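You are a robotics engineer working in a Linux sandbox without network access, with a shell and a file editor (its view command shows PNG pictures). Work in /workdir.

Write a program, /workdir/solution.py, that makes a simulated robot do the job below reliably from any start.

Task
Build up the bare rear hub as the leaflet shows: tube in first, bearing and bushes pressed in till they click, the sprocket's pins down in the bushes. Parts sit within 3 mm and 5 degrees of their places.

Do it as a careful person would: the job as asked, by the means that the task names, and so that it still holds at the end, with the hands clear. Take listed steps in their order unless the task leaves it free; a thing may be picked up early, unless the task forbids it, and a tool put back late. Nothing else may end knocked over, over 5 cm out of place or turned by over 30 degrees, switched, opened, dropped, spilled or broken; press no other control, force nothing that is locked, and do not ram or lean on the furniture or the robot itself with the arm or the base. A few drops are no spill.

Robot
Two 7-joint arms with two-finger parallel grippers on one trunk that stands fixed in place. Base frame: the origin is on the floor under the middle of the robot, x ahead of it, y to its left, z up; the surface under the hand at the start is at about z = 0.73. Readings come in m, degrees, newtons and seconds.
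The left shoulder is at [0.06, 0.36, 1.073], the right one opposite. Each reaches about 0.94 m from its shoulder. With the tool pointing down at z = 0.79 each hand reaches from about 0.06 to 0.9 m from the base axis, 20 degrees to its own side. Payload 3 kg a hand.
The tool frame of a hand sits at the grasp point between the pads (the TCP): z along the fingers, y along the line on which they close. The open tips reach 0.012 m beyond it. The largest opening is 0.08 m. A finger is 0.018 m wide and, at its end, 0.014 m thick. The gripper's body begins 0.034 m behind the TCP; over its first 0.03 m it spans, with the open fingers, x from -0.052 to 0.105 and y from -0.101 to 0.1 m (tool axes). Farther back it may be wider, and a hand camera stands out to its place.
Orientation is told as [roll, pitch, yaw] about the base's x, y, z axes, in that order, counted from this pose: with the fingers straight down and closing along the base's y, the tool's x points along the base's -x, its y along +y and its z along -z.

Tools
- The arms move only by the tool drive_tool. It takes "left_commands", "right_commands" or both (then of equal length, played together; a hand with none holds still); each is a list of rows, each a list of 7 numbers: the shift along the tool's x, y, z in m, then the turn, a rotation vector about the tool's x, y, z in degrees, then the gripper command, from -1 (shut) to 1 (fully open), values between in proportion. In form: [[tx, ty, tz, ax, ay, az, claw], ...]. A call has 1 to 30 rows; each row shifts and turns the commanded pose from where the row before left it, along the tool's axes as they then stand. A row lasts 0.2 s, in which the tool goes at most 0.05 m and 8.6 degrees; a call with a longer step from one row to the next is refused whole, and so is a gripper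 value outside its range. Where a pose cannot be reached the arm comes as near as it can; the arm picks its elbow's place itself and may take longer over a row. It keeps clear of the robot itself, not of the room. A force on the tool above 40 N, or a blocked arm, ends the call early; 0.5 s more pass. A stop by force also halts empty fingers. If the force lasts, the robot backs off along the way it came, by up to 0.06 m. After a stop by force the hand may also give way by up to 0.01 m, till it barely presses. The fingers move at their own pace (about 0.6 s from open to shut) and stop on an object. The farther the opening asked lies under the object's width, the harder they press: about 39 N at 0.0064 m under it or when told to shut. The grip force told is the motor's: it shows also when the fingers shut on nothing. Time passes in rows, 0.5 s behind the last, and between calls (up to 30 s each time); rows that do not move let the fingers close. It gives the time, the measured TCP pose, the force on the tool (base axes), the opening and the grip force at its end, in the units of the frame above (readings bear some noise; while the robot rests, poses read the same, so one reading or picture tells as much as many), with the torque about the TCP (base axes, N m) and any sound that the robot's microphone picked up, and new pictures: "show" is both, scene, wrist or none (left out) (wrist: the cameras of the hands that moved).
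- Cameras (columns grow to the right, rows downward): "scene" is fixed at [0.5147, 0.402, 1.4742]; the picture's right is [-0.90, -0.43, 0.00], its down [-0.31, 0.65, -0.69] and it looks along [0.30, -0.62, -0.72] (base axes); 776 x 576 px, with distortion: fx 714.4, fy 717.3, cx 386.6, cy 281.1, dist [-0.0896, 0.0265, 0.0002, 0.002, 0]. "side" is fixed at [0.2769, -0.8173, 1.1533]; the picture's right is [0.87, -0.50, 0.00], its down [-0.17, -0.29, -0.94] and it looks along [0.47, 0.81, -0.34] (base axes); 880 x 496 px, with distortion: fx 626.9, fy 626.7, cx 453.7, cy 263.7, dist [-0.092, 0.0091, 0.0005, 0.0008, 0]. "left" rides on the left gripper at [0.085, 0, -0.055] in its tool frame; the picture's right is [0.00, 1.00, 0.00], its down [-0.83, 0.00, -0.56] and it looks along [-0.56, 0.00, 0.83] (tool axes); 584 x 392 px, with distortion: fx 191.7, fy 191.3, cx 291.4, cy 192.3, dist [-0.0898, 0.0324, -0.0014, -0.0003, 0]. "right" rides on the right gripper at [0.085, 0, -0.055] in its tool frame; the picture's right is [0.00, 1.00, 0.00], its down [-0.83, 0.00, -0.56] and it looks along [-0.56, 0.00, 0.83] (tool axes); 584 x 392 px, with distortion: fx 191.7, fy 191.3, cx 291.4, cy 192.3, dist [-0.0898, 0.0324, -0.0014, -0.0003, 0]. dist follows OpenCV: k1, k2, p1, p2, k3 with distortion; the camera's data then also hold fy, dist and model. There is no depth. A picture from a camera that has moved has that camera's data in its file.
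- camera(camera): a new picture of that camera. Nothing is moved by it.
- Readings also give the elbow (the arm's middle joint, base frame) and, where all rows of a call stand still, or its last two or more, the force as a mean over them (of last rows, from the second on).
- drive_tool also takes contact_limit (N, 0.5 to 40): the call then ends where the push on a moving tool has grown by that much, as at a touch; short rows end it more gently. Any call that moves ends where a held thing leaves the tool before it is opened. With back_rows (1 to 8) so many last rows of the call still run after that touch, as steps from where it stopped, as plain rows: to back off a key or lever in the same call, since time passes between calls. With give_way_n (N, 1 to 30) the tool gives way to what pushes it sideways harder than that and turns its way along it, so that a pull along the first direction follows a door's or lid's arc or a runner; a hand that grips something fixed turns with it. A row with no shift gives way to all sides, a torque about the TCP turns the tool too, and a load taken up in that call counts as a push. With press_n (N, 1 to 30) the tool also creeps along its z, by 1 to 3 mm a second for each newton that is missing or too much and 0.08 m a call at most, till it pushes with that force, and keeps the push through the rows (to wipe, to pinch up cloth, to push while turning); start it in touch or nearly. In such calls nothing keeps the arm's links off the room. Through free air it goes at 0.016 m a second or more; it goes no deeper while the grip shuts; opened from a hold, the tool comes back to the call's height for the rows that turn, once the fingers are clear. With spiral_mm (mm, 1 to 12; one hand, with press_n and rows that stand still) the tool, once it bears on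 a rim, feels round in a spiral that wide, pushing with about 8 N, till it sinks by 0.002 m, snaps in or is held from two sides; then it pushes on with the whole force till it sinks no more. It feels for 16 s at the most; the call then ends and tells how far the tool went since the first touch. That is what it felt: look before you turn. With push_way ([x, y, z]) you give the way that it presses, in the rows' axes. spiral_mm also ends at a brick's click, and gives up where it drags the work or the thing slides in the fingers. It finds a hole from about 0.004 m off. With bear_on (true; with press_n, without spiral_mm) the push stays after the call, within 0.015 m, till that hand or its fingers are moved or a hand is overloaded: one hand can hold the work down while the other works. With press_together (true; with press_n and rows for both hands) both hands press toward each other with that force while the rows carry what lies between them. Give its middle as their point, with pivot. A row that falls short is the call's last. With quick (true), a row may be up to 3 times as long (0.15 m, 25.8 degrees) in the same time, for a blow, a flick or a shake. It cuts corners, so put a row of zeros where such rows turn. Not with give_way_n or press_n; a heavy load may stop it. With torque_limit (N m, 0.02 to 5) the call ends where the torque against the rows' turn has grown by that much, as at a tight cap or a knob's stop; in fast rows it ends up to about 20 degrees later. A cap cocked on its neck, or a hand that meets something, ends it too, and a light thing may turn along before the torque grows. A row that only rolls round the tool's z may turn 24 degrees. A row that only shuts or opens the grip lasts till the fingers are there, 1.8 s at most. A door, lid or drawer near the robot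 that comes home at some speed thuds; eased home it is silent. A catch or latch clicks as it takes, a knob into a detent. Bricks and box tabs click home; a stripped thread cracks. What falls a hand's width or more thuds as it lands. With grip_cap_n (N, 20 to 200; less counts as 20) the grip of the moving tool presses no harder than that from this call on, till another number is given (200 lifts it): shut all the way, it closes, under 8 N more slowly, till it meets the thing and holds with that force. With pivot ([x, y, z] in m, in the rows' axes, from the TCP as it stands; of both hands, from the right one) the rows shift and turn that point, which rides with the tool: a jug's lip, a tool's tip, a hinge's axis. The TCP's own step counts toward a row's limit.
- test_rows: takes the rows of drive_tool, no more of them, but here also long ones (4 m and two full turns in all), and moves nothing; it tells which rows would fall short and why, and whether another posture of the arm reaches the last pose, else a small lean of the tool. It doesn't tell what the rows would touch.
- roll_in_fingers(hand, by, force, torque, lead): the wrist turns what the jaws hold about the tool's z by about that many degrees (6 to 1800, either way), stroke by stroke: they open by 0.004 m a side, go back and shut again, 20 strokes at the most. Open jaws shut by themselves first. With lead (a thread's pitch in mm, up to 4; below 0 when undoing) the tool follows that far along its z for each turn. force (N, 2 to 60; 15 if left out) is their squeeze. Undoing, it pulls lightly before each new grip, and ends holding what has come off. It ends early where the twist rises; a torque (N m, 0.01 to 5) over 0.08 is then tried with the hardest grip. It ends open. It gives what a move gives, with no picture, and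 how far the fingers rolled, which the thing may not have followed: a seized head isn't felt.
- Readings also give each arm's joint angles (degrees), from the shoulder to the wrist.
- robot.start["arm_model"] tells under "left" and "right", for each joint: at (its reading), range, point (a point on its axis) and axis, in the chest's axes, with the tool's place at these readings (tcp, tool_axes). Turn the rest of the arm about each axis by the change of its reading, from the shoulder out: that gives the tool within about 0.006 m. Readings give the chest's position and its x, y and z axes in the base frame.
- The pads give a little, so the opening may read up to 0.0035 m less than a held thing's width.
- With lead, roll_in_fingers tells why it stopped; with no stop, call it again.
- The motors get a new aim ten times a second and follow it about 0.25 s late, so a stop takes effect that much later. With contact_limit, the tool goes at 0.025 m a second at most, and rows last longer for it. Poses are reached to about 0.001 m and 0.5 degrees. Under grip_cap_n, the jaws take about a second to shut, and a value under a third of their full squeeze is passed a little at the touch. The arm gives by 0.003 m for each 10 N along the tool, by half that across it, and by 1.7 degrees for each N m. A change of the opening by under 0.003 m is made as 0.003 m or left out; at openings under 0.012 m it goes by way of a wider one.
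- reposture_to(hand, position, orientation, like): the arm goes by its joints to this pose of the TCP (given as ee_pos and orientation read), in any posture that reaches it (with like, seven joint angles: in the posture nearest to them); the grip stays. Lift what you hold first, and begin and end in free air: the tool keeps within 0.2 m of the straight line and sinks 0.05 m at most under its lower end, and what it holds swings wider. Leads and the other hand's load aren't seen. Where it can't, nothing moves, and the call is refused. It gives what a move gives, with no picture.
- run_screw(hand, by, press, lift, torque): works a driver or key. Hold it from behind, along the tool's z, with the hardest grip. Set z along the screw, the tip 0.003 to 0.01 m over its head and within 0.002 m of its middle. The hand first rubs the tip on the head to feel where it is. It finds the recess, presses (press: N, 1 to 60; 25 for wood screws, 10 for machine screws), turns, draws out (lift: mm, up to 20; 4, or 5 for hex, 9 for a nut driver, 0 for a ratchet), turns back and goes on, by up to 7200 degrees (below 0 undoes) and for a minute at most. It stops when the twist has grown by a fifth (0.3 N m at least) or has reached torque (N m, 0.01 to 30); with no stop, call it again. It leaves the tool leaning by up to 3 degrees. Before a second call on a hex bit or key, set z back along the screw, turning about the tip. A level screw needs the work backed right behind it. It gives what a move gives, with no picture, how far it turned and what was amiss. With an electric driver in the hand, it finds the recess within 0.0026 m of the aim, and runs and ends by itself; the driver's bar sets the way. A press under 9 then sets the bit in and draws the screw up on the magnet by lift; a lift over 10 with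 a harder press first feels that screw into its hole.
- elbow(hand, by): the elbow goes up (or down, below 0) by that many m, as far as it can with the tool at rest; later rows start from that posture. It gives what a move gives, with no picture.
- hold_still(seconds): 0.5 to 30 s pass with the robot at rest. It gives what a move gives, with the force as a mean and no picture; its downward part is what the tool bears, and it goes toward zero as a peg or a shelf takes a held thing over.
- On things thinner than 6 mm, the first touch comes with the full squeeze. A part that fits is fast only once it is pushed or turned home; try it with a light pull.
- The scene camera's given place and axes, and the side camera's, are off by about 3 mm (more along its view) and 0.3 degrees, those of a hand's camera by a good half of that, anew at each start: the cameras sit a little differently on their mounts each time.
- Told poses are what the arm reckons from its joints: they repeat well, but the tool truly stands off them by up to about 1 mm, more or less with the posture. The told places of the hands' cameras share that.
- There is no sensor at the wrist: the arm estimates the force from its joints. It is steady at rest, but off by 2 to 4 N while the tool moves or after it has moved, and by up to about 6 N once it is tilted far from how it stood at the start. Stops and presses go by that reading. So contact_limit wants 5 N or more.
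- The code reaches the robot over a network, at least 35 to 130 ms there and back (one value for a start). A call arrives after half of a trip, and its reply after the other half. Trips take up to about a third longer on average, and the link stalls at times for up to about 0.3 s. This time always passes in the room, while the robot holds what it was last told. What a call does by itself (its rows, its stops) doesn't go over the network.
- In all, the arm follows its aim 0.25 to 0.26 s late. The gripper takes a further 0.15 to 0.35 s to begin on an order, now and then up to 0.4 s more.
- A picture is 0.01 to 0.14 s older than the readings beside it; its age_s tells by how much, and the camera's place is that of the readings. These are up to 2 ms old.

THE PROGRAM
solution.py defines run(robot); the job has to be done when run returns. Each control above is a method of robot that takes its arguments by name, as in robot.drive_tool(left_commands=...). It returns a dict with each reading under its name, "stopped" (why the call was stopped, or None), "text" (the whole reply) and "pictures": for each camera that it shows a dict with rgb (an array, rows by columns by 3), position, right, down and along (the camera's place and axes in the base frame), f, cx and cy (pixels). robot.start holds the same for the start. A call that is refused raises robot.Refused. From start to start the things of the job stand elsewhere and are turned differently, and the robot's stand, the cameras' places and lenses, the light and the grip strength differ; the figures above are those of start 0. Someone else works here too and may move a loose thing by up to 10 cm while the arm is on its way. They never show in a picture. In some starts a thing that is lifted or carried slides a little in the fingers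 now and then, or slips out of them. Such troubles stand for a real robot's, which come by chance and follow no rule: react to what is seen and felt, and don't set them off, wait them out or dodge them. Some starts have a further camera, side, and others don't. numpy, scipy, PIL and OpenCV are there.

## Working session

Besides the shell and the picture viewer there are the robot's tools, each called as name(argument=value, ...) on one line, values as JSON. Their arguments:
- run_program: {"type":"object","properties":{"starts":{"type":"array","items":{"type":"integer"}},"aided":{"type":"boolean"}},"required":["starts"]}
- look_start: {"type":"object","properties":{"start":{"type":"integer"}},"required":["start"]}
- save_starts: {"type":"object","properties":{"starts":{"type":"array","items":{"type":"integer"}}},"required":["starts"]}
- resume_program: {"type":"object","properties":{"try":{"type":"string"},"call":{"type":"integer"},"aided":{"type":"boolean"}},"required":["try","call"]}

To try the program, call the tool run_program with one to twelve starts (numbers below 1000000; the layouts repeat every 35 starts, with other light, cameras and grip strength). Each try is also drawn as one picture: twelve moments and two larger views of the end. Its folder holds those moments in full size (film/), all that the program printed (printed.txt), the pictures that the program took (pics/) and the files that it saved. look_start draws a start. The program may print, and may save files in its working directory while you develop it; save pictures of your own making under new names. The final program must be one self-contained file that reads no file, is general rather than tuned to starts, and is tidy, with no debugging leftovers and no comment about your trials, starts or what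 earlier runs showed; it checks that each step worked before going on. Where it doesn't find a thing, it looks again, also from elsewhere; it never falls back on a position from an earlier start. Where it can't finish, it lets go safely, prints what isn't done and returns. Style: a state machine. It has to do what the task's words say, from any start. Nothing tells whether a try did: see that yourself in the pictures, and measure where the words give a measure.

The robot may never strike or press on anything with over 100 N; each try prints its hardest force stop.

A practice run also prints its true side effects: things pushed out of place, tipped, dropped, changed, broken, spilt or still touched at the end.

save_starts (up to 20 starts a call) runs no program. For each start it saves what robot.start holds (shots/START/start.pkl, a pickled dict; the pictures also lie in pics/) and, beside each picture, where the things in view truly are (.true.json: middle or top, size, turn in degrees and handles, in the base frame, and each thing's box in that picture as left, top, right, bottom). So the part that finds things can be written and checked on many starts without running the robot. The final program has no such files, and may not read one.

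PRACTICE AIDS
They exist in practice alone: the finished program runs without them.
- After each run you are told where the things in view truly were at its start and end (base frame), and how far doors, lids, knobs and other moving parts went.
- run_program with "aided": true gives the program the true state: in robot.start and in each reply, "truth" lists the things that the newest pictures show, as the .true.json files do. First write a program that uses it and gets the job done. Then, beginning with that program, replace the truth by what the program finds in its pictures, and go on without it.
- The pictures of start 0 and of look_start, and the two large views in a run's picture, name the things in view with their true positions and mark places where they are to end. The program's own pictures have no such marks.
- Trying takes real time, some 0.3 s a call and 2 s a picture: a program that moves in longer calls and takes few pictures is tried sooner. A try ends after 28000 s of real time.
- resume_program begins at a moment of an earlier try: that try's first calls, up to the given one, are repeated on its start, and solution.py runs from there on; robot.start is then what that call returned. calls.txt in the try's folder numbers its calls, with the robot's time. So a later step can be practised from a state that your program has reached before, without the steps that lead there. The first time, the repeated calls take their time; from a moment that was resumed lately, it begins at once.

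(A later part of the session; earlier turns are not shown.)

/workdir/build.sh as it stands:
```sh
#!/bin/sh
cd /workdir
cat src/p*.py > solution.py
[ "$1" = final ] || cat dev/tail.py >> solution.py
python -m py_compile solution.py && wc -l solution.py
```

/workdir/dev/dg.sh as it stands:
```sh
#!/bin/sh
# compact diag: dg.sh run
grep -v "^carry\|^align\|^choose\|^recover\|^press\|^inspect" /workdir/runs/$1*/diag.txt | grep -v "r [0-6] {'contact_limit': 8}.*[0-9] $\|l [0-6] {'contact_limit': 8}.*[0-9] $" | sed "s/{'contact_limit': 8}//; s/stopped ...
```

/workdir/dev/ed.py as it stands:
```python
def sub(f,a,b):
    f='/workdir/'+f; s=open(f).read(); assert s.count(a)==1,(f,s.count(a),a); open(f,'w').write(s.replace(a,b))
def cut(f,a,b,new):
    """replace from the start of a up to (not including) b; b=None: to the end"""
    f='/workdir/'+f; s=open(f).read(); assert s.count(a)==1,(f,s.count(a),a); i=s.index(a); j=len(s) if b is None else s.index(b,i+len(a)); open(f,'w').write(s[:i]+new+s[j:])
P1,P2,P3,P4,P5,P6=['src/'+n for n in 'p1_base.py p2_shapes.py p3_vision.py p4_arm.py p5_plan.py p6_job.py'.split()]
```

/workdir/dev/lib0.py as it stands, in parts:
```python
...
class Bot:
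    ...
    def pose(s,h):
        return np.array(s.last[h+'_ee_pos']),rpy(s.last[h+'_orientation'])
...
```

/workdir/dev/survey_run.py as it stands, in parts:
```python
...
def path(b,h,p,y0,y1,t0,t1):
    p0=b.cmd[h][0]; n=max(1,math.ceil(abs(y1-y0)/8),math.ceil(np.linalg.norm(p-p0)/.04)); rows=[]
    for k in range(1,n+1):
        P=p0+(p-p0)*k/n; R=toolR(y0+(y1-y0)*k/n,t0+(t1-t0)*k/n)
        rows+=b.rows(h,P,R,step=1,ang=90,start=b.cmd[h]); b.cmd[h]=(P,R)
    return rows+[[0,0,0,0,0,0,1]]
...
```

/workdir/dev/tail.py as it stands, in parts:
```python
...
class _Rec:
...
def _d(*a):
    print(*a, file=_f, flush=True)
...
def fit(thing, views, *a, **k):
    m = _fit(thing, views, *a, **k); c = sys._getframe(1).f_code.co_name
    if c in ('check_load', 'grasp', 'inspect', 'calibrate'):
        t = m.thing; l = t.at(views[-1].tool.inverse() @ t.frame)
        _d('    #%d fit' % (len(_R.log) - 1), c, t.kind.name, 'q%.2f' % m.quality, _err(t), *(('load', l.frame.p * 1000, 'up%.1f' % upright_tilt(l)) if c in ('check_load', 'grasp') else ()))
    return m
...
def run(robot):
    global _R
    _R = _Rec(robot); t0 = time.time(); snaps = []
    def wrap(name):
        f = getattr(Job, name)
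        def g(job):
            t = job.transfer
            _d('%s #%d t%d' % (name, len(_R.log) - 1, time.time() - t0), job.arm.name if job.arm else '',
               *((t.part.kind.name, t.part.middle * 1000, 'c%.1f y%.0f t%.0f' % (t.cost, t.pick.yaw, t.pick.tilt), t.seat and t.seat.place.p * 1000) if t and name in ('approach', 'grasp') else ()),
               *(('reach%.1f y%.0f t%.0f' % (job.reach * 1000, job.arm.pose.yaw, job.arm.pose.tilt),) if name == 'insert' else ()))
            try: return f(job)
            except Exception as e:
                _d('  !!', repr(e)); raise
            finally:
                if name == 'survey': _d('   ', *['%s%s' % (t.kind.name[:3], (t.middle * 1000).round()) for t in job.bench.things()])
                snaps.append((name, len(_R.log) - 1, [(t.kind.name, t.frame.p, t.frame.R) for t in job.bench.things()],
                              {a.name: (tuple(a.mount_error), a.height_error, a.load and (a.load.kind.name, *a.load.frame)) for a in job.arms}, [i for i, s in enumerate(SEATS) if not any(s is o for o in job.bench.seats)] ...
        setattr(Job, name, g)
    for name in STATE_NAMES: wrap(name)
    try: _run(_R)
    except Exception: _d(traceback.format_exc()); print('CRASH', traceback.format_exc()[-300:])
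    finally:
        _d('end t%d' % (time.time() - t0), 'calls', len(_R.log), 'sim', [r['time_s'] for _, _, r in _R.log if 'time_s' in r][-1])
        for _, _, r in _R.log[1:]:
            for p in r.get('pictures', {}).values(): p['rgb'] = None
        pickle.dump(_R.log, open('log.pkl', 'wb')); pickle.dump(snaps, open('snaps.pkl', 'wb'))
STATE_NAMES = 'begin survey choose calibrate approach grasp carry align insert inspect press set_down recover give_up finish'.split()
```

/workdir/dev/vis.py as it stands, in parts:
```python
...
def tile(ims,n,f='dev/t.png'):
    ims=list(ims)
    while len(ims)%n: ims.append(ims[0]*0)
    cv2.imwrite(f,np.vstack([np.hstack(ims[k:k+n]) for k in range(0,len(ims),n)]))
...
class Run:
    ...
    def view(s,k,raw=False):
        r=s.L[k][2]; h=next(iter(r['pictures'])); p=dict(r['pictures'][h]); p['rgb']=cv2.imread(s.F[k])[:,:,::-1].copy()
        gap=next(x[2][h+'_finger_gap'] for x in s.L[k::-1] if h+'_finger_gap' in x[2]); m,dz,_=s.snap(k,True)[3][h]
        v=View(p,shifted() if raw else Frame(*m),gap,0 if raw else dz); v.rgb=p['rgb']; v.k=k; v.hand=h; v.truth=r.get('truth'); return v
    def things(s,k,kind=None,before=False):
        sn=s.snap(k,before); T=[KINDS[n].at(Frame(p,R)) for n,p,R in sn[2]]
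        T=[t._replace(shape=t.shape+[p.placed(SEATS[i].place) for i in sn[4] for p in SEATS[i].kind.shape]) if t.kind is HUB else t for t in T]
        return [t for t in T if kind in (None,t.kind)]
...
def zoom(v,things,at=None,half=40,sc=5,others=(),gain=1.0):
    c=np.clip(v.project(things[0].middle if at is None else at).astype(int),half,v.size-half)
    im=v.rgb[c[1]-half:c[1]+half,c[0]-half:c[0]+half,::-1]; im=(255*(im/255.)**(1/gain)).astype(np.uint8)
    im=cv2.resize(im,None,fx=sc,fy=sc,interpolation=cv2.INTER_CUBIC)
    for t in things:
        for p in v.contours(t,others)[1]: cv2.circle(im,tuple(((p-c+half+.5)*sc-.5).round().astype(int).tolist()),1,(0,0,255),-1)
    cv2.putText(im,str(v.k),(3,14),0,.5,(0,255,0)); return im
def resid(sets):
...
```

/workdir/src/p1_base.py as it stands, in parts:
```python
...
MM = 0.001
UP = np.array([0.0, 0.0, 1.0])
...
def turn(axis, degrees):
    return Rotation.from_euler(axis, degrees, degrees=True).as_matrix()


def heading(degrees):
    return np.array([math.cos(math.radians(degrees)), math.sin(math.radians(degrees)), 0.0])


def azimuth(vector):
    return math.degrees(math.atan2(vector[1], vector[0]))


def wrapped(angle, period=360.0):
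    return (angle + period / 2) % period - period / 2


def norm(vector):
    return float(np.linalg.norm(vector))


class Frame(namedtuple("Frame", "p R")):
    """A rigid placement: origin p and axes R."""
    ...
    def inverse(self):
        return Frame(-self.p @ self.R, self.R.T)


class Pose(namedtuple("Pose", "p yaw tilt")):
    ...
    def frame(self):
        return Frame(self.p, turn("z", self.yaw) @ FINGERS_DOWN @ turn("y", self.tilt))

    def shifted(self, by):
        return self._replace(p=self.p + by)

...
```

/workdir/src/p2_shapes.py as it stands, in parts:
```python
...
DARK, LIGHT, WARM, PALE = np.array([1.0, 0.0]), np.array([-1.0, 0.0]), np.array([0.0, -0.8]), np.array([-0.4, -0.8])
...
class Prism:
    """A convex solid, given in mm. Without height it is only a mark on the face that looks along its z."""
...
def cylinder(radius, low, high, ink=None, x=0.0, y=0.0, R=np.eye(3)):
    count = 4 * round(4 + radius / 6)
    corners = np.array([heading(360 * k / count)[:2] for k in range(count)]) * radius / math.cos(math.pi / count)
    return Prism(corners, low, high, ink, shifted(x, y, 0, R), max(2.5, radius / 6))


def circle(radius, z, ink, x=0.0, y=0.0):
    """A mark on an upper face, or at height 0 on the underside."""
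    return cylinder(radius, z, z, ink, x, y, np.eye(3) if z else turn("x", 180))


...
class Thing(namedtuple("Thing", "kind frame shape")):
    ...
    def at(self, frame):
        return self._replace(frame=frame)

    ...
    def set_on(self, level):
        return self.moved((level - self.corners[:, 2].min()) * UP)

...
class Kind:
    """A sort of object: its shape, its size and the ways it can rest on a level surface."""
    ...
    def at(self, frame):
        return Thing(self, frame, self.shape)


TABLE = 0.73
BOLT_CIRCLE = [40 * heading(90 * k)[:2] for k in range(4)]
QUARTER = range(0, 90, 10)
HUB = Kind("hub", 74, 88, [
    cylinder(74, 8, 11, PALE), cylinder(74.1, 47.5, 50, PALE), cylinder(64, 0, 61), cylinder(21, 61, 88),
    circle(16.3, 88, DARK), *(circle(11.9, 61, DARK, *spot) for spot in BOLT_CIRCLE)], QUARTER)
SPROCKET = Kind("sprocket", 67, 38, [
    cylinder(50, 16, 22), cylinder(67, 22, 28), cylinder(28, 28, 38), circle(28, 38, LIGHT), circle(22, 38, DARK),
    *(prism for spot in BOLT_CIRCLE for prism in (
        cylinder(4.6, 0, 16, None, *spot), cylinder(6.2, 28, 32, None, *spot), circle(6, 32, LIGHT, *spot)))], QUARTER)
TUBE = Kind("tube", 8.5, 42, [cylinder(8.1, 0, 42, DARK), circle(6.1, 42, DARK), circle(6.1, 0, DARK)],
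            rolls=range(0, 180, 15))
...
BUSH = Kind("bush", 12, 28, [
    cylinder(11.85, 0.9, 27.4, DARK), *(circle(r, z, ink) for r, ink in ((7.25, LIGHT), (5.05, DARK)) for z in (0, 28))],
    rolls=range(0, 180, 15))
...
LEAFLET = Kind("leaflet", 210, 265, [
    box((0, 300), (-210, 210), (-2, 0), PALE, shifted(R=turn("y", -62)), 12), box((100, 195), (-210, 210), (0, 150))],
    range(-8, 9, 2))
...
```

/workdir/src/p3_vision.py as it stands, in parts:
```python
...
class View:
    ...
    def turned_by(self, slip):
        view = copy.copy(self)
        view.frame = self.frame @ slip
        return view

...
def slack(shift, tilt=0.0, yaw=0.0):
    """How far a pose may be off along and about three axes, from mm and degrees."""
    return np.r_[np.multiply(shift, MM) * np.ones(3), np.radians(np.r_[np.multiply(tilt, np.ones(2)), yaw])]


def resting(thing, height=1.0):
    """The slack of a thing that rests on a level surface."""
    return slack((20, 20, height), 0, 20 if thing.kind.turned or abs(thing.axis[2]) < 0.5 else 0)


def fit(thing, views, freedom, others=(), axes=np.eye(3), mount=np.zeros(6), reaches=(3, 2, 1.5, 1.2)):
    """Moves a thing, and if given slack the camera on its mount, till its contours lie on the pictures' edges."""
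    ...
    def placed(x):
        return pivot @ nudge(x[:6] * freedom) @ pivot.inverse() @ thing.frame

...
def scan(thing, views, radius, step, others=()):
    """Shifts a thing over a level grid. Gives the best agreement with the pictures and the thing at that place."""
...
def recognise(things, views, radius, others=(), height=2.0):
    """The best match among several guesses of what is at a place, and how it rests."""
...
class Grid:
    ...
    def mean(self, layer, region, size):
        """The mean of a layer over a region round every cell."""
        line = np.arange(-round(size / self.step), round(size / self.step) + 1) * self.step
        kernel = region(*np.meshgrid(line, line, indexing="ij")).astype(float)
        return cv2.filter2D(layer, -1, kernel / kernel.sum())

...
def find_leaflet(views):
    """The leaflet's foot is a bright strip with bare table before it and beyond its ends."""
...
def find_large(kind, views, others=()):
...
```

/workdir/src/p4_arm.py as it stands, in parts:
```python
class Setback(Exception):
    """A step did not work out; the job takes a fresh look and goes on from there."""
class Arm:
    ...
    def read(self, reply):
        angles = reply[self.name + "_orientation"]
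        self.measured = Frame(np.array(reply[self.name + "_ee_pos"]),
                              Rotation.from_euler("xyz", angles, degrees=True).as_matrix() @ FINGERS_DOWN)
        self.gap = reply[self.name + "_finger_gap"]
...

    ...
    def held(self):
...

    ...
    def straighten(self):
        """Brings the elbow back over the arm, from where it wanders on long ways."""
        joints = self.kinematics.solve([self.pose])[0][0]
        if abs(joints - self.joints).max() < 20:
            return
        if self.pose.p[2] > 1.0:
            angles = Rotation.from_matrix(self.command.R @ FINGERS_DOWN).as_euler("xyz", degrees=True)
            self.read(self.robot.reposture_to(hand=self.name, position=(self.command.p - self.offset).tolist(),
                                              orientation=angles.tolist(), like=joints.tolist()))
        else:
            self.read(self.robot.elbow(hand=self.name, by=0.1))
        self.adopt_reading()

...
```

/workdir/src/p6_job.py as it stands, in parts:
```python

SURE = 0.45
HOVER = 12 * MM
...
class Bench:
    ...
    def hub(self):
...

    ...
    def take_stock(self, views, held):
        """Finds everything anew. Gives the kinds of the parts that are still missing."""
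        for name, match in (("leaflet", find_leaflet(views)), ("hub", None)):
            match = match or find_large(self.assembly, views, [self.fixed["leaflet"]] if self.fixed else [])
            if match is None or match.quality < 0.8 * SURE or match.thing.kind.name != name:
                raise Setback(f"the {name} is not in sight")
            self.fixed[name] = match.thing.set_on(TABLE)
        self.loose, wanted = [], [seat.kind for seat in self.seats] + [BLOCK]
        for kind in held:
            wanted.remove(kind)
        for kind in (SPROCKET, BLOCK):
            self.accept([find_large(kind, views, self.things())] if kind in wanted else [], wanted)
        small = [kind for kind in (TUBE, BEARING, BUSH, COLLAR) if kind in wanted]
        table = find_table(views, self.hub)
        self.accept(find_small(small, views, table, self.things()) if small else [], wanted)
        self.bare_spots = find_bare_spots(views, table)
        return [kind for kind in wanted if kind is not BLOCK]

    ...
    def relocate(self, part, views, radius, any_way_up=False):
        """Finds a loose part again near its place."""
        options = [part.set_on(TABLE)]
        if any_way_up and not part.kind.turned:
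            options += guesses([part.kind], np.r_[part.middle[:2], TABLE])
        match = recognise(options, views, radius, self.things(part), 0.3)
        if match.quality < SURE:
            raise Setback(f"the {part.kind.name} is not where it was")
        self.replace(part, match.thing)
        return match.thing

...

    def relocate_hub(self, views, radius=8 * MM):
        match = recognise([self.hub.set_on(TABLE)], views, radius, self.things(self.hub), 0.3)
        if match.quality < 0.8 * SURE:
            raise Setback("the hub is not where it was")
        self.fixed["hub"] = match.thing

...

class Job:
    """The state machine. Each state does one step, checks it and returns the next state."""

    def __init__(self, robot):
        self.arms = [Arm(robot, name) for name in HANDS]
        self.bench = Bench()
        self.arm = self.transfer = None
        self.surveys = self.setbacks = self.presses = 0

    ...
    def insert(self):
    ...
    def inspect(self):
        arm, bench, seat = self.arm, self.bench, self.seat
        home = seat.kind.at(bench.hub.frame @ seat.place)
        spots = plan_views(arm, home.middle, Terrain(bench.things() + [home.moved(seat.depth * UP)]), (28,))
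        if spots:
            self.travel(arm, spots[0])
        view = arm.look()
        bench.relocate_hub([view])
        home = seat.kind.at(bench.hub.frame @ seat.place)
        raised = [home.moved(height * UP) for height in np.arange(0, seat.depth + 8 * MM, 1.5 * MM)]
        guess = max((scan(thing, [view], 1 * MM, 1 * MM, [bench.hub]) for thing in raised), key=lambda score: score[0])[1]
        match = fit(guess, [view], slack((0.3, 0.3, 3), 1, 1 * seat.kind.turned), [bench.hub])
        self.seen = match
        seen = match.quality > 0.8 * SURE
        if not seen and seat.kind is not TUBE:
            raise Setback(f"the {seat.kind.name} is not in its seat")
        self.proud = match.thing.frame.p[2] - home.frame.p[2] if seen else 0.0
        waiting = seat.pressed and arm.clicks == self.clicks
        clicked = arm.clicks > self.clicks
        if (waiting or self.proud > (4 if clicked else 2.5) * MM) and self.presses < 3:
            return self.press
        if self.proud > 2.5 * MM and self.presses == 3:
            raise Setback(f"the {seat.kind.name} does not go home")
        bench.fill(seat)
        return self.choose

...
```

```bash
cd /workdir && for s in 2 3 4 6; do echo "== $s"; dev/dg.sh 010_start$s | sed -n '/^approach.*sprocket/,/!!/p' | grep -v elbow; done; grep -h "relocate tube" runs/010*/diag.txt | cut -c1-80 | awk 'NR%2'
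cat > dev/t1.py <<'E'
from vis import *
import re
ims=[]
for s in (1,2,4,5,6):
    R=Run(f'010_start{s}'); k=int(re.search(r'#(\d+) relocate tube',open(R.d+'/diag.txt').read())[1]); v=R.view(k); t=R.things(k,TUBE)[0]
    ims.append(zoom(v,[],t.middle,half=24,sc=5,gain=1.3))
for s in (2,3,4,6,6):
    R=Run(f'010_start{s}'); k=int(re.findall(r'#(\d+) relocate_hub',open(R.d+'/diag.txt').read())[-1]); v=R.view(k); t=R.things(k,HUB)[0]
    ims.append(cv2.resize(zoom(v,[t],half=120,sc=2),(240,240)))
tile(ims,5)
E
python dev/t1.py
```

```text
== 2
approach #256 t603 right sprocket [ 630.4 -284.5 749. ] c6.6 y92 t15 [ 0. 0. 52.]
 #259 relocate sprocket q0.51 [ 630.1 -284.9 748.9] err[ 0.1 0.1 -0.1] tilt0
grasp #259 t608 right sprocket [ 630.1 -284.9 748.9] c4.6 y93 t15 [ 0. 0. 52.]
 #262 relocate sprocket q0.55 [ 630. -284.4 748.9] err[ 0. 0.6 -0.1] tilt0
 #264 r 12 [ 630.3 -283.6 772.6] F [0.9, -0.2, 0.0] g 0.0796 
 #266 fit grasp sprocket q0.50 err[-0.3 0.9 -0. ] tilt0 load [-10.6 -0.2 42.1] up14.9
 #270 fit cl sprocket q0.42 err[-1.5 -0.1 0.1] tilt0 load [-10.6 -0.4 42.3] up14.9
 #270 fit cl sprocket q0.47 err[-2.8 -0.1 -0.9] tilt0 load [-12.7 -0.5 42.8] up16.7
 #270 hub q0.85 [761.4 -75. 774.1] err[-0.6 -0. 0.1] tilt0
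 #274 fit cl sprocket q0.48 err[-1.4 0.2 0.1] tilt0 load [-10.6 -0.3 42.3] up14.9
 #274 fit cl sprocket q0.52 err[-2.9 0.3 -0.9] tilt0 load [-12.9 -0.5 42.7] up16.8
 #274 hub q0.85 [761.4 -75. 774.1] err[-0.6 0. 0.1] tilt0
insert #274 t636 right reach16.0 y183 t15
 #278 r 19 [761.8 -75.3 838.8] F [-0.6, -0.2, -6.1] g 0.0547 stop 10 
 #279 r 2 {'press_n': 10, 'spiral_mm': 3} [761.1 -75.7 825. ] F [1.7, 1.1, -4.6] g 0.0547 stop 2 it sank and bears again, or is held fro
 #280 fit cl sprocket q0.49 err[-0.7 0.9 0.2] tilt0 load [-10.5 -0.4 42.2] up14.9
 #280 fit cl sprocket q0.50 err[-2.2 0.9 -0.8] tilt0 load [-12.9 -0.5 42.6] up17.0
 #284 hub q0.31 [761. -74.7 774.2] err[-1. 0.3 0.2] tilt0
 !! Setback('the hub is not where it was')
== 3
approach #252 t612 right sprocket [ 641.5 -261.2 749. ] c8.6 y115 t20 [ 0. 0. 52.]
 #256 relocate sprocket q0.51 [ 641.8 -260.7 748.9] err[ 0.8 -0.7 -0.1] tilt0
grasp #256 t618 right sprocket [ 641.8 -260.7 748.9] c6.6 y115 t20 [ 0. 0. 52.]
 #260 relocate sprocket q0.53 [ 640.8 -261.3 748.8] err[-0.2 -1.3 -0.2] tilt0
 #262 r 12 [ 640.8 -259.1 772.7] F [-0.3, -0.2, -0.7] g 0.0799 
 #264 fit grasp sprocket q0.48 err[-0.8 -2.3 -0.2] tilt0 load [-13.9 0.2 42. ] up20.0
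 #268 fit cl sprocket q0.23 err[-0.3 -1.9 2.5] tilt0 load [-13.7 0.2 42.3] up20.0
 #268 fit cl sprocket q0.51 err[-1.5 -1.3 -2.2] tilt0 load [-16.7 -0. 46.2] up20.7
 #268 hub q0.87 [770.8 42.8 773.8] err[-0.2 -0.2 -0.2] tilt0
 #272 fit cl sprocket q0.58 err[-2. -1.1 -2.1] tilt1 load [-16.7 -0. 46.2] up20.7
 #272 fit cl sprocket q0.58 err[-2.2 -1. -2.2] tilt1 load [-17.2 -0.1 46.2] up21.2
 #272 hub q0.87 [770.8 42.8 773.8] err[-0.2 -0.2 -0.2] tilt0
insert #272 t646 right reach16.0 y161 t21
 #276 r 19 [769.9 44.2 842.3] F [-0.9, -0.2, -6.4] g 0.0546 stop 11 
 #277 r 2 {'press_n': 10, 'spiral_mm': 3} [769.3 44. 827.9] F [-1.0, -1.1, -5.9] g 0.0546 stop 2 it sank and bears again, or is held fro
 #278 fit cl sprocket q0.43 err[-1.2 -1.7 -1.7] tilt0 load [-16.7 0. 46.1] up20.7
 #278 fit cl sprocket q0.54 err[-1.7 -1.6 -1.8] tilt0 load [-17.8 -0. 45.9] up22.5
 #283 hub q0.32 [770.6 42.1 773.9] err[-0.4 -0.9 -0.1] tilt0
 !! Setback('the hub is not where it was')
== 4
approach #265 t692 right sprocket [ 633.6 -357.2 749. ] c4.6 y87 t15 [ 0. 0. 52.]
 #269 relocate sprocket q0.52 [ 634.3 -356.5 748.9] err[ 0.3 -0.5 -0.1] tilt0
grasp #269 t698 right sprocket [ 634.3 -356.5 748.9] c4.6 y87 t15 [ 0. 0. 52.]
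 #272 relocate sprocket q0.53 [ 633.6 -356.2 748.8] err[-0.4 -0.2 -0.2] tilt0
 #274 r 12 [ 634.2 -355.1 771.9] F [0.6, -0.6, 3.6] g 0.0795 
 #276 fit grasp sprocket q0.50 err[-0. -0.1 -0.1] tilt0 load [-10.9 -0.4 42.4] up14.8
 #279 fit cl sprocket q0.39 err[-1.4 0. 0.3] tilt0 load [-11. -0.4 42.5] up14.8
 #279 fit cl sprocket q0.48 err[-2.1 0. -0.6] tilt0 load [-12.1 -0.3 43.1] up15.5
 #279 hub q0.84 [ 780.1 -170.9 774. ] err[-0.9 0.1 -0. ] tilt0
 #282 fit cl sprocket q0.46 err[-2. -0. -0.3] tilt0 load [-11. -0.4 42.5] up14.8
 #282 fit cl sprocket q0.55 err[-3.2 0. -1.6] tilt0 load [-12.8 -0.3 43.3] up15.9
 #282 hub q0.84 [ 780.1 -170.9 774. ] err[-0.9 0.1 -0. ] tilt0
insert #282 t724 right reach16.0 y179 t15
 #286 r 19 [ 779.9 -171.2 838.6] F [0.0, -0.5, -6.4] g 0.0548 stop 11 
 #287 r 2 {'press_n': 10, 'spiral_mm': 3} [ 779.8 -170.6 823.9] F [0.4, 0.3, -4.6] g 0.0548 stop 2 it sank and bears again, or is held fro
 #288 fit cl sprocket q0.48 err[-1. 0.2 0.1] tilt0 load [-10.8 -0.5 42.5] up14.8
 #288 fit cl sprocket q0.50 err[-2.1 0.2 -0.9] tilt0 load [-12.6 -0.3 43.1] up16.1
 #292 hub q0.32 [ 780.8 -170.9 774.1] err[-1.2 0.1 0.1] tilt0
 !! Setback('the hub is not where it was')
== 6
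approach #313 t896 left sprocket [ 629.6 -175.1 749. ] c5.3 y-152 t15 [ 0. 0. 52.]
 #316 relocate sprocket q0.55 [ 630.6 -176. 748.9] err[-0.4 -0. -0.1] tilt0
grasp #316 t903 left sprocket [ 630.6 -176. 748.9] c5.5 y-151 t15 [ 0. 0. 52.]
 #319 relocate sprocket q0.57 [ 630.6 -176.4 748.9] err[-0.4 -0.4 -0.1] tilt0
 #321 l 12 [ 628.7 -176.4 771.7] F [-1.9, -0.1, 2.7] g 0.0795 
 #323 fit grasp sprocket q0.49 err[-0. -0.3 -0. ] tilt0 load [-10.8 0.1 42.9] up14.9
 #326 fit cl sprocket q0.42 err[ 0.2 -0.7 -0.5] tilt0 load [-10.8 0.1 43. ] up14.9
 #326 fit cl sprocket q0.46 err[-0.9 -0.8 -1.2] tilt0 load [-12.7 0.2 43.2] up16.7
 #326 hub q0.84 [748.5 14.6 774. ] err[ 0.5 -0.4 -0. ] tilt0
 #329 fit cl sprocket q0.45 err[-0.6 -0.6 -0.7] tilt0 load [-10.8 0.1 43. ] up14.9
 #329 fit cl sprocket q0.50 err[-2. -0.7 -1.7] tilt0 load [-13. 0.2 43.4] up16.8
 #329 hub q0.84 [748.5 14.6 774. ] err[ 0.5 -0.4 -0. ] tilt0
insert #329 t925 left reach16.0 y-179 t15
 #333 l 18 [747.4 14.6 838. ] F [-3.1, 0.1, -3.6] g 0.0548 stop 9 
 #334 l 2 {'press_n': 10, 'spiral_mm': 3} [747.2 15. 824.4] F [-2.7, 0.0, -4.3] g 0.0548 stop 2 it sank and bears again, or is held from
 #335 fit cl sprocket q0.46 err[-0.9 -0.5 -0. ] tilt0 load [-10.7 0.1 43. ] up14.9
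 #335 fit cl sprocket q0.48 err[-2.4 -0.6 -1. ] tilt0 load [-13.1 0.2 43.4] up17.1
 #339 hub q0.31 [748. 14.5 774.1] err[-0. -0.5 0.1] tilt0
 !! Setback('the hub is not where it was')
    #26 relocate tube q0.37 [722.3 158.  751. ] err[ 0.3  0.  -0. ] tilt0
    #57 relocate tube q0.37 [722.5 158.1 751. ] err[0.5 0.1 0. ] tilt0
    #89 relocate tube q0.37 [721.9 157.7 751. ] err[-0.1 -0.3 -0. ] tilt0
    #27 relocate tube q0.45 [722.5  35.1 751. ] err[-0.5 -0.9  0. ] tilt0
    #48 relocate tube q0.62 [722.2  36.1 751.1] err[-0.8  0.1  0.1] tilt0
    #28 relocate tube q0.66 [575.1 145.2 751. ] err[ 0.1 -0.8  0. ] tilt0
    #48 relocate tube q0.44 [568.4  21.3 751. ] err[ 0.4  0.3 -0. ] tilt0
    #65 relocate tube q0.68 [567.6  21.3 751. ] err[-0.4  0.3  0. ] tilt0
    #52 relocate tube q0.40 [850.9  60.7 751. ] err[ 0.9  0.7 -0. ] tilt0
    #91 relocate tube q0.39 [850.4  60.6 751. ] err[ 0.4  0.6 -0. ] tilt0
    #45 relocate tube q0.37 [ 815.8 -103.   751. ] err[-0.2 -0.   0. ] tilt0
    #72 relocate tube q0.41 [ 816.  -103.2  751. ] err[-0.  -0.2  0. ] tilt0
    #102 relocate tube q0.48 [ 816.2 -103.2  751. ] err[ 0.2 -0.2  0. ] tilt0
```

View /workdir/dev/t.png

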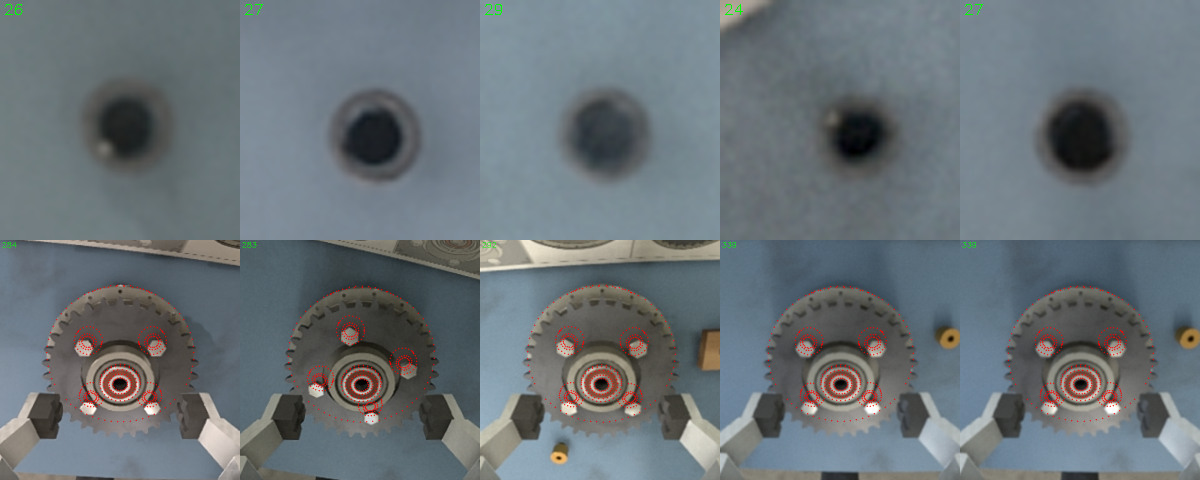

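```bash
cd /workdir && cat > dev/t1.py <<'E'
from vis import *
R=Run('010_start2'); ims=[]
for k in (259,266):
    v=R.view(k); t=R.things(k,SPROCKET,before=k==266)[0]; t=fit(t,[v],resting(t,.1)).thing
    ims.append(zoom(v,[t],t.middle+.015*UP,half=70 if k==259 else 105,sc=6 if k==259 else 4))
tile(ims,2)
E
python dev/t1.py
```

```text
(no output)
```

View /workdir/dev/t.png

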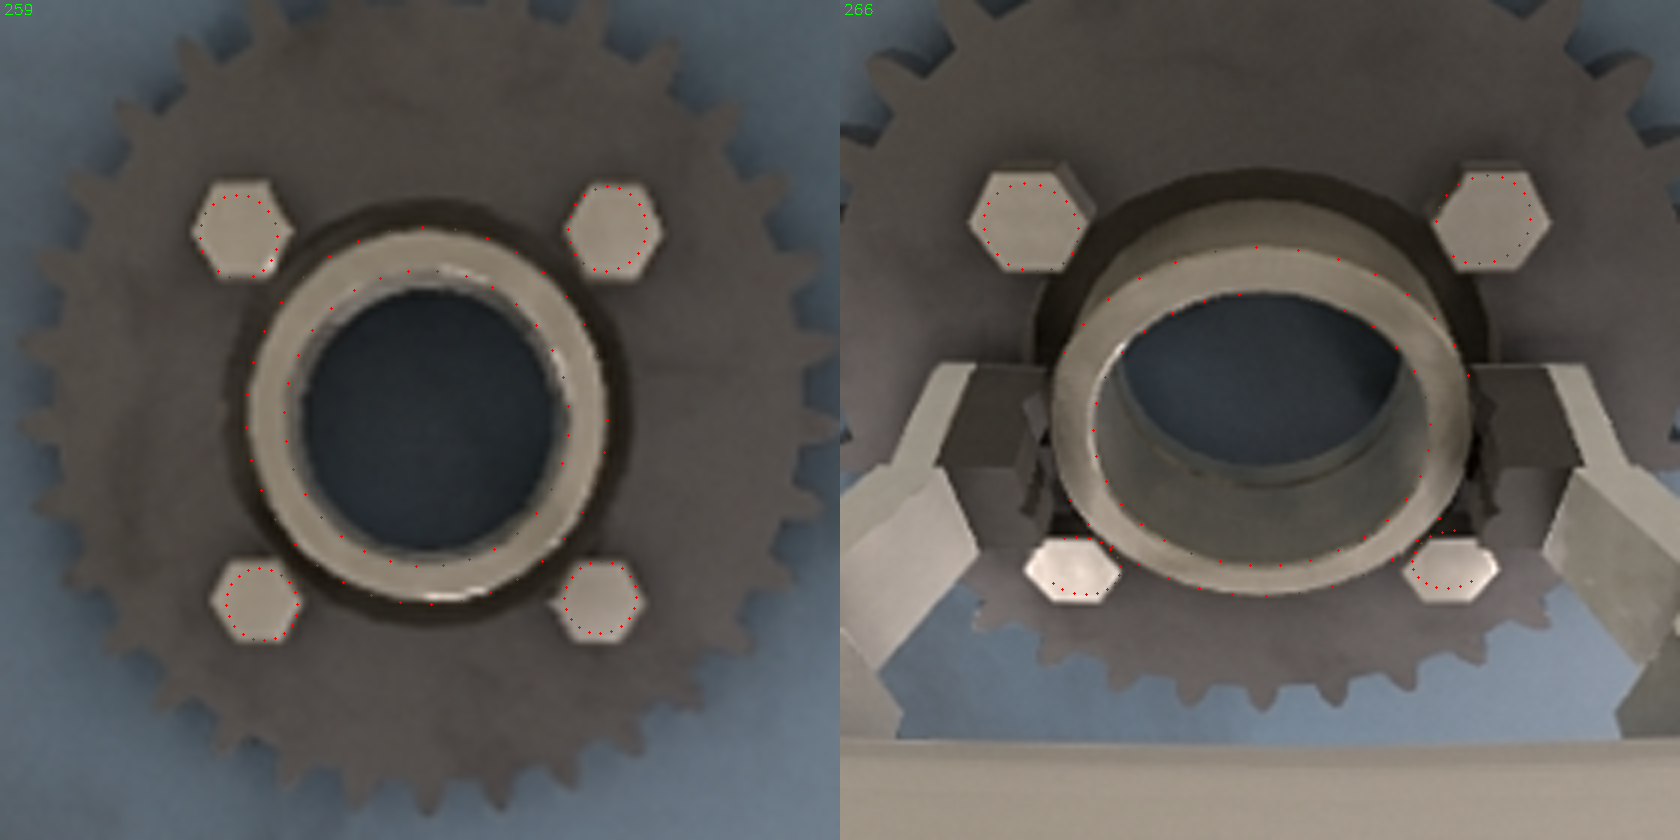

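```bash
cd /workdir && cat > dev/t2.py <<'E'
from vis import *
np.set_printoptions(precision=2)
def hexa(r,lo,hi,ink,x,y): return Prism(np.array([heading(45+60*k)[:2] for k in range(6)])*r,lo,hi,ink,shifted(x,y),2.6)
def shape(ring=True,bolts=True,hr=8,hz=32):
    return [cylinder(67,22,28),cylinder(28,28,38)]+[circle(27.9,38,LIGHT),circle(22,38,DARK)]*ring+[hexa(hr,hz,hz,LIGHT,*s) for s in BOLT_CIRCLE]*bolts
sets=[]
for s,ks in ((2,(259,262,266)),(3,(256,260,264)),(4,(269,272,276)),(6,(316,319,323))):
    R=Run(f'010_start{s}'); V=[R.view(k) for k in ks]; t=R.things(ks[0],SPROCKET)[0]._replace(shape=shape())
    m=max((fit(t.at(t.frame@shifted(R=turn('z',y))),V[:2],resting(t,2)) for y in (0,90)),key=lambda m:m.quality); t=m.thing
    print(s,t.frame.p*1000,round(m.quality,2),round(azimuth(t.frame.R[:,0]),2))
    for nm,sh in (('ring',shape(bolts=False)),('bolts',shape(ring=False))):
        print('    ',nm,*['%s %.2f'%((m.thing.frame.p-t.frame.p)*1000,m.quality) for m in [fit(t._replace(shape=sh),W,resting(t,4)) for W in (V[:2],V[:1],V[1:2],V[2:])]])
    sets+=[(fit(t,[v],resting(t,2)).thing,[v],()) for v in V]
resid(sets)
E
python dev/t2.py
```

```text
2 [ 630.05 -284.71  730.39] 0.71 137.02
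     ring [-0.01  0.2  -0.51] 0.74 [-0.02 -0.37 -2.78] 0.74 [-0.01  0.62 -1.03] 0.85 [-0.25  0.56 -0.53] 0.77
     bolts [-0.07 -0.1   1.01] 0.73 [-0.05 -0.34 -0.03] 0.79 [-0.04  0.3   0.82] 0.63 [-0.36  0.16  1.03] 0.49
3 [ 641.06 -261.2   729.48] 0.67 160.22
     ring [-0.39  0.14 -0.92] 0.73 [ 0.54  0.14 -2.93] 0.79 [-0.62  0.24 -1.15] 0.84 [-0.96  0.15 -0.41] 0.81
     bolts [0.29 0.09 0.97] 0.69 [0.64 0.12 0.24] 0.79 [-0.3   0.13  0.51] 0.63 [-0.78 -0.08  1.06] 0.45
4 [ 633.74 -356.4   730.13] 0.71 41.89
     ring [-0.1   0.25 -0.76] 0.71 [ 0.32 -0.25 -2.27] 0.72 [-0.23  0.68 -1.34] 0.84 [ 0.19  0.37 -0.56] 0.79
     bolts [ 0.01 -0.18  1.03] 0.76 [ 0.23 -0.29  0.2 ] 0.78 [-0.16  0.12  0.74] 0.71 [0.44 0.05 0.82] 0.57
6 [ 630.72 -176.52  729.9 ] 0.72 73.69
     ring [-0.1  -0.   -0.49] 0.78 [ 0.2   0.34 -2.98] 0.85 [-0.47 -0.26 -0.99] 0.83 [-0.69  0.15  0.01] 0.76
     bolts [0.06 0.01 1.14] 0.71 [0.16 0.21 0.33] 0.73 [-0.05 -0.24  0.97] 0.65 [0.01 0.06 1.67] 0.54
   r27.90/z38.0 -0.18~0.18 100% n404
   r22.00/z38.0 -0.17~0.26 95% n384
   r6.93/z32.0 -0.26~0.55 95% n811
```

```bash
cd /workdir && cat > dev/t2.py <<'E'
from vis import *
from scipy.optimize import minimize
np.set_printoptions(precision=2)
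def hexa(r,lo,hi,ink,x,y,a): return Prism(np.array([heading(a+60*k)[:2] for k in range(6)])*r,lo,hi,ink,shifted(x,y),2.6)
def shape(hr=7.8,hz=33,ro=27.7,ri=21.8,a=45):
    return [cylinder(67,22,28),cylinder(27.5,28,38)]+[circle(ro,38,LIGHT),circle(ri,38,DARK)]+[hexa(hr,hz,hz,LIGHT,*s,a) for s in BOLT_CIRCLE]
D=[]
for s,ks in ((2,(259,262,266)),(3,(256,260,264)),(4,(269,272,276)),(6,(316,319,323))):
    R=Run(f'010_start{s}'); V=[R.view(k) for k in ks]; t=R.things(ks[0],SPROCKET)[0]._replace(shape=shape())
    ms=[fit(t.at(t.frame@shifted(R=turn('z',y))),V[:2],resting(t,2)) for y in (0,90)]; print([round(m.quality,2) for m in ms]); t=max(ms,key=lambda m:m.quality).thing
    D+=[(t,[v]) for v in V]
def score(x,show=False):
    ms=[fit(t._replace(shape=shape(*x)),V,resting(t,2),reaches=(2,1.5,1.2)) for t,V in D]
    if show: print(np.array([m.thing.frame.p[2]*1000-730 for m in ms]),np.array([m.quality for m in ms])); resid([(m.thing,V,()) for m,(t,V) in zip(ms,D)])
    return -np.mean([m.quality for m in ms])
x=np.array([7.8,33,27.7,21.8,45.])
for it in range(2):
  for i,st in enumerate((.2,.5,.2,.2,3)):
    c=[x+np.eye(5)[i]*st*k/(it+1) for k in (-2,-1,0,1,2)]; sc=[score(y) for y in c]; x=c[int(np.argmin(sc))]
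  print(x,score(x,True))
E
python dev/t2.py
```

```text
[0.7, 0.84]
[0.67, 0.76]
[0.83, 0.71]
[0.85, 0.74]
[ 0.04  0.94  0.93 -0.72 -0.02  0.21  0.04  0.43  0.5  -0.11  0.65  1.06] [0.86 0.89 0.8  0.88 0.88 0.84 0.86 0.89 0.82 0.91 0.87 0.82]
   r27.50/z38.0 +0.02~0.13 100% n408
   r21.60/z38.0 -0.01~0.26 98% n384
   r6.58/z33.5 -0.08~0.14 100% n824
[ 7.6 33.5 27.5 21.6 45. ] -0.8588323232813502
[ 0.26  1.13  1.08 -0.51  0.16  0.38  0.27  0.63  0.69  0.1   0.81  1.18] [0.86 0.91 0.84 0.88 0.89 0.87 0.86 0.9  0.85 0.91 0.88 0.85]
   r27.50/z38.0 -0.01~0.13 100% n408
   r21.60/z38.0 -0.00~0.24 97% n384
   r6.50/z33.2 +0.01~0.14 100% n823
[ 7.5  33.25 27.5  21.6  45.  ] -0.8741463652888343
```

```bash
cd /workdir && cat > /tmp/e.py <<'E'
import sys; sys.path.insert(0,'/workdir/dev')
from ed import *
cut(P2,'SPROCKET = Kind(','TUBE = Kind(','''BOLT_HEAD = np.array([7.5 * heading(45 + 60 * k)[:2] for k in range(6)])
SPROCKET = Kind("sprocket", 67, 38, [
    cylinder(50, 16, 22), cylinder(67, 22, 28), cylinder(27.5, 28, 38), circle(27.5, 38, LIGHT), circle(21.6, 38, DARK),
    *(prism for spot in BOLT_CIRCLE for prism in (
        cylinder(4.6, 0, 16, None, *spot), cylinder(6.5, 28, 33.2, None, *spot),
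        Prism(BOLT_HEAD, 33.2, 33.2, LIGHT, shifted(*spot))))], range(0, 180, 10))
''')
E
python /tmp/e.py; cat > dev/t2.py <<'E'
from vis import *
import re
np.set_printoptions(precision=2)
Z={}; sets=[]
for d in sorted(glob.glob('runs/010*')):
    R=Run(d[5:]); txt=open(d+'/diag.txt').read()
    for a,b in re.findall(r'calibrate #(\d+).*?#(\d+) fit calibrate',txt,re.S):
        ks=[k for k in range(int(a)+1,int(b)+1) if R.L[k][0]=='camera']; V=[R.view(k,True) for k in ks]; T=R.things(int(b)); hub=[t for t in T if t.kind is HUB][0]
        if len(hub.shape)>len(HUB.shape)+3: continue
        m=fit(hub,V,resting(hub,3),mount=slack(1.7,.4,.6),reaches=(4,3,2,1.5,1.2,1.2)); hub=m.thing; V=[v.turned_by(m.mount) for v in V]; z0=hub.frame.p[2]
        print(d[9:],V[0].hand,'z %.2f'%(z0*1000-730),m.mount.p*1000,Rotation.from_matrix(m.mount.R).as_rotvec(degrees=True),[ (round(x,2)) for v in V for x in (fit(hub,[v],resting(hub,0)).thing.frame.p-hub.frame.p)[:2]*1000])
        sets.append((hub,V,()))
        for i,nm in (((0,),'low'),((1,),'flange'),((4,),'seat'),((5,6,7,8),'pockets')):
            sh=[p if j in i else Prism(*p.recipe[:3],None,*p.recipe[4:]) for j,p in enumerate(HUB.shape)]
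            Z.setdefault(nm,[]).append(fit(hub._replace(shape=sh),V,resting(hub,4)).thing.frame.p[2]-z0)
        for t in T:
            if t.kind not in (HUB,LEAFLET) and norm(t.middle-hub.middle)<.17:
                mm=recognise([t],V,.006,[o for o in T if o is not t],4)
                if mm.quality>.55: Z.setdefault(t.kind.name,[]).append(mm.thing.frame.p[2]-z0)
for k,z in Z.items(): print(k,np.array(z)*1000)
resid(sets)
E
python dev/t2.py
```

```text
start1 left z 0.17 [-0.56  0.57 -1.27] [-0.12  0.13 -0.14] [np.float64(-0.0), np.float64(-0.06), np.float64(-0.13), np.float64(0.13), np.float64(0.09), np.float64(0.01), np.float64(-0.0), np.float64(-0.01)]
start2 right z -0.22 [ 1.33  1.95 -0.64] [-0.24  0.24  0.05] [np.float64(-0.05), np.float64(-0.06), np.float64(0.07), np.float64(0.04), np.float64(-0.19), np.float64(-0.05), np.float64(0.05), np.float64(0.03)]
start3 right z -0.73 [-1.44  1.35 -1.2 ] [-0.18 -0.06 -0.89] [np.float64(0.21), np.float64(-0.15), np.float64(-0.39), np.float64(0.11), np.float64(0.21), np.float64(-0.03), np.float64(-0.18), np.float64(0.05)]
start3 left z -1.72 [1.68 1.02 0.98] [-0.    0.13  0.18] [np.float64(0.01), np.float64(0.05), np.float64(0.07), np.float64(-0.06), np.float64(-0.08), np.float64(-0.05), np.float64(-0.01), np.float64(0.02)]
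start4 right z -0.92 [-0.63  0.78 -0.18] [-0.01  0.26 -0.42] [np.float64(0.01), np.float64(-0.14), np.float64(0.17), np.float64(-0.01), np.float64(0.08), np.float64(0.15), np.float64(-0.27), np.float64(0.1)]
start5 left z 0.96 [ 0.72 -0.29  2.01] [ 0.13  0.15 -0.02] [np.float64(-0.06), np.float64(0.04), np.float64(0.03), np.float64(-0.02), np.float64(0.02), np.float64(-0.0), np.float64(-0.04), np.float64(-0.01)]
start6 right z -0.36 [-1.38 -0.    2.71] [-0.15 -0.05 -0.19] [np.float64(-0.05), np.float64(0.03), np.float64(0.05), np.float64(-0.05), np.float64(-0.1), np.float64(-0.01), np.float64(0.09), np.float64(0.01)]
start6 left z -1.40 [-0.32  0.96 -1.98] [-0.17  0.22 -0.15] [np.float64(0.0), np.float64(0.12), np.float64(0.04), np.float64(-0.06), np.float64(-0.17), np.float64(0.05), np.float64(0.01), np.float64(0.0)]
low [1.3  0.76 0.02 0.79 1.44 0.02 0.23 0.29]
flange [ 0.19  0.22 -0.16  0.06  0.14  0.11  0.07  0.24]
seat [-0.33 -0.13  0.71  0.01 -0.31  0.88 -0.2  -0.36]
pockets [-0.    0.01  0.23 -0.07 -0.05 -0.27 -0.04 -0.09]
tube [1.61 1.43 0.12 0.9 ]
bush [ 1.31  0.74 -1.24  1.24  1.49  1.48 -0.76  0.54  1.21]
block [1.04]
bearing [ 0.74 -0.44  0.03  0.87]
collar [0.51 0.45]
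   r74.00/z11.0side -0.14~0.37 100% n42
   r74.00/z11.0lo -0.29~0.39 98% n256
   r74.00/z11.0hi +0.01~0.29 100% n27
   r74.10/z50.0hi +0.02~0.26 98% n1794
   r74.10/z50.0side -0.06~0.21 100% n42
   r74.10/z50.0lo +0.24~0.60 81% n254
   r16.30/z88.0 +0.19~0.44 100% n896
   r11.90/z61.0 -0.01~0.18 99% n2794
```

```bash
cd /workdir && cat > /tmp/e.py <<'E'
import sys; sys.path.insert(0,'/workdir/dev')
from ed import *
cut(P2,'HUB = Kind(','BOLT_HEAD','''HUB = Kind("hub", 74, 88, [
    cylinder(74, 8, 11, PALE), cylinder(74.1, 47, 49.5, PALE), cylinder(64, 0, 60.4), cylinder(21, 60, 87.4),
    circle(16.45, 87.4, DARK), *(circle(11.9, 60.4, DARK, *spot) for spot in BOLT_CIRCLE)], QUARTER)
''')
sub(P4,'abs(joints - self.joints).max() < 20','abs(joints - self.joints).max() < (20 if self.pose.p[2] > 1.0 else 35)')
cut(P6,'        for name, match in (("leaflet"','        self.loose, wanted','''        leaflet = find_leaflet(views)
        if leaflet and leaflet.quality > (SURE if self.fixed else LIKELY):
            self.fixed["leaflet"] = leaflet.thing
        if not self.fixed:
            raise Setback("the leaflet is not in sight")
        hub = find_large(self.assembly, views, [self.fixed["leaflet"]])
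        if hub is None or hub.quality < LIKELY:
            raise Setback("the hub is not in sight")
        self.fixed["hub"] = hub.thing.set_on(TABLE)
''')
sub(P6,'SURE = 0.45','SURE, LIKELY = 0.45, 0.3')
sub(P6,'''        if match.quality < SURE:
            raise Setback(f"the {part.kind.name} is not where it was")''','''        if fit(match.thing, views[-1:], slack(0.5), self.things(part)).quality < LIKELY:
            raise Setback(f"the {part.kind.name} is not where it was")''')
cut(P6,'    def relocate_hub(','class Job','''    def relocate_hub(self, views, radius=8 * MM, covers=()):
        others = [*self.things(self.hub), *covers]
        match = recognise([self.hub.set_on(TABLE)], views, radius, others, 0.3)
        if fit(match.thing, views[-1:], slack(0.5), others).quality < SURE:
            raise Setback("the hub is not where it was")
        self.fixed["hub"] = match.thing

    def find_in_seat(self, seat, view):
        """The seat's part, if the view shows it in the seat or standing out of it."""
        home, others = seat.kind.at(self.hub.frame @ seat.place), [self.hub]
        if seat.kind is TUBE:  # only its mouth shows inside the boss
            home, others = home._replace(shape=home.shape[1:2]), []
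        options = [home.at(home.frame @ Frame(height * UP, turn("z", yaw))) for yaw in (0, 90)[:1 + seat.kind.turned]
                   for height in np.arange(0, seat.depth + 8 * MM, 1.5 * MM)]
        guess = max((scan(thing, [view], MM, MM, others) for thing in options), key=lambda score: score[0])[1]
        match = fit(guess, [view], slack((0.3, 0.3, 3), 1, seat.kind.turned), others)
        return seat.kind.at(match.thing.frame) if match.quality > 0.8 * SURE else None

    def fill(self, seat, part):
        """From now on the seat's part counts as a piece of the hub."""
        self.seats = [other for other in self.seats if other is not seat]
        quarters = round(azimuth((self.hub.frame.inverse() @ part.frame).R[:, 0]) / 90)
        place = seat.place @ shifted(R=turn("z", 90 * quarters))
        self.assembly.shape = self.assembly.shape + [prism.placed(place) for prism in seat.kind.shape]
        if seat.kind is BUSH:
            self.assembly.rests = [shifted(R=turn("z", yaw)) for yaw in range(0, 360, 10)]
        self.fixed["hub"] = self.assembly.at(self.hub.frame)


''')
cut(P6,'        bench.relocate_hub([view])\n        home','        waiting =','''        bench.relocate_hub([view], covers=[home])
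        part = bench.find_in_seat(seat, view)
        if part is None:
            raise Setback(f"the {seat.kind.name} is not in its seat")
        self.proud = part.frame.p[2] - home.frame.p[2]
''')
sub(P6,'bench.fill(seat)','bench.fill(seat, part)')
sub(P6,'lean=9','lean=11')
sub('dev/tail.py',"'grasp', 'inspect', 'calibrate'","'grasp', 'find_in_seat', 'calibrate'")
sub('dev/tail.py','''    for name in STATE_NAMES: wrap(name)
''','''    for name in STATE_NAMES: wrap(name)
    _look = Job.look
    def look(job):
        a = job.arm
        if a.load and sys._getframe(1).f_code.co_name == 'insert':
            g = job.bench.hub.frame @ job.seat.place
            _d('    INS', job.seat.kind.name, 'depth %.1f/%.1f' % ((g.p[2] + job.seat.depth - a.held.frame.p[2]) * 1000, job.reach * 1000), 'off', (turn('z', a.pose.yaw).T @ (a.held.frame.p - g.p))[:2] * (-1000, 1000),
               'spin %.1f' % wrapped(azimuth(g.R[:, 0]) - azimuth(a.held.frame.R[:, 0]), 90) * job.seat.kind.turned, 'SPIRAL' * ('spiral_mm' in _R.log[-1][1]))
        return _look(job)
    Job.look = look
''')
E
python /tmp/e.py && ./build.sh
```

```text
1391 solution.py
```

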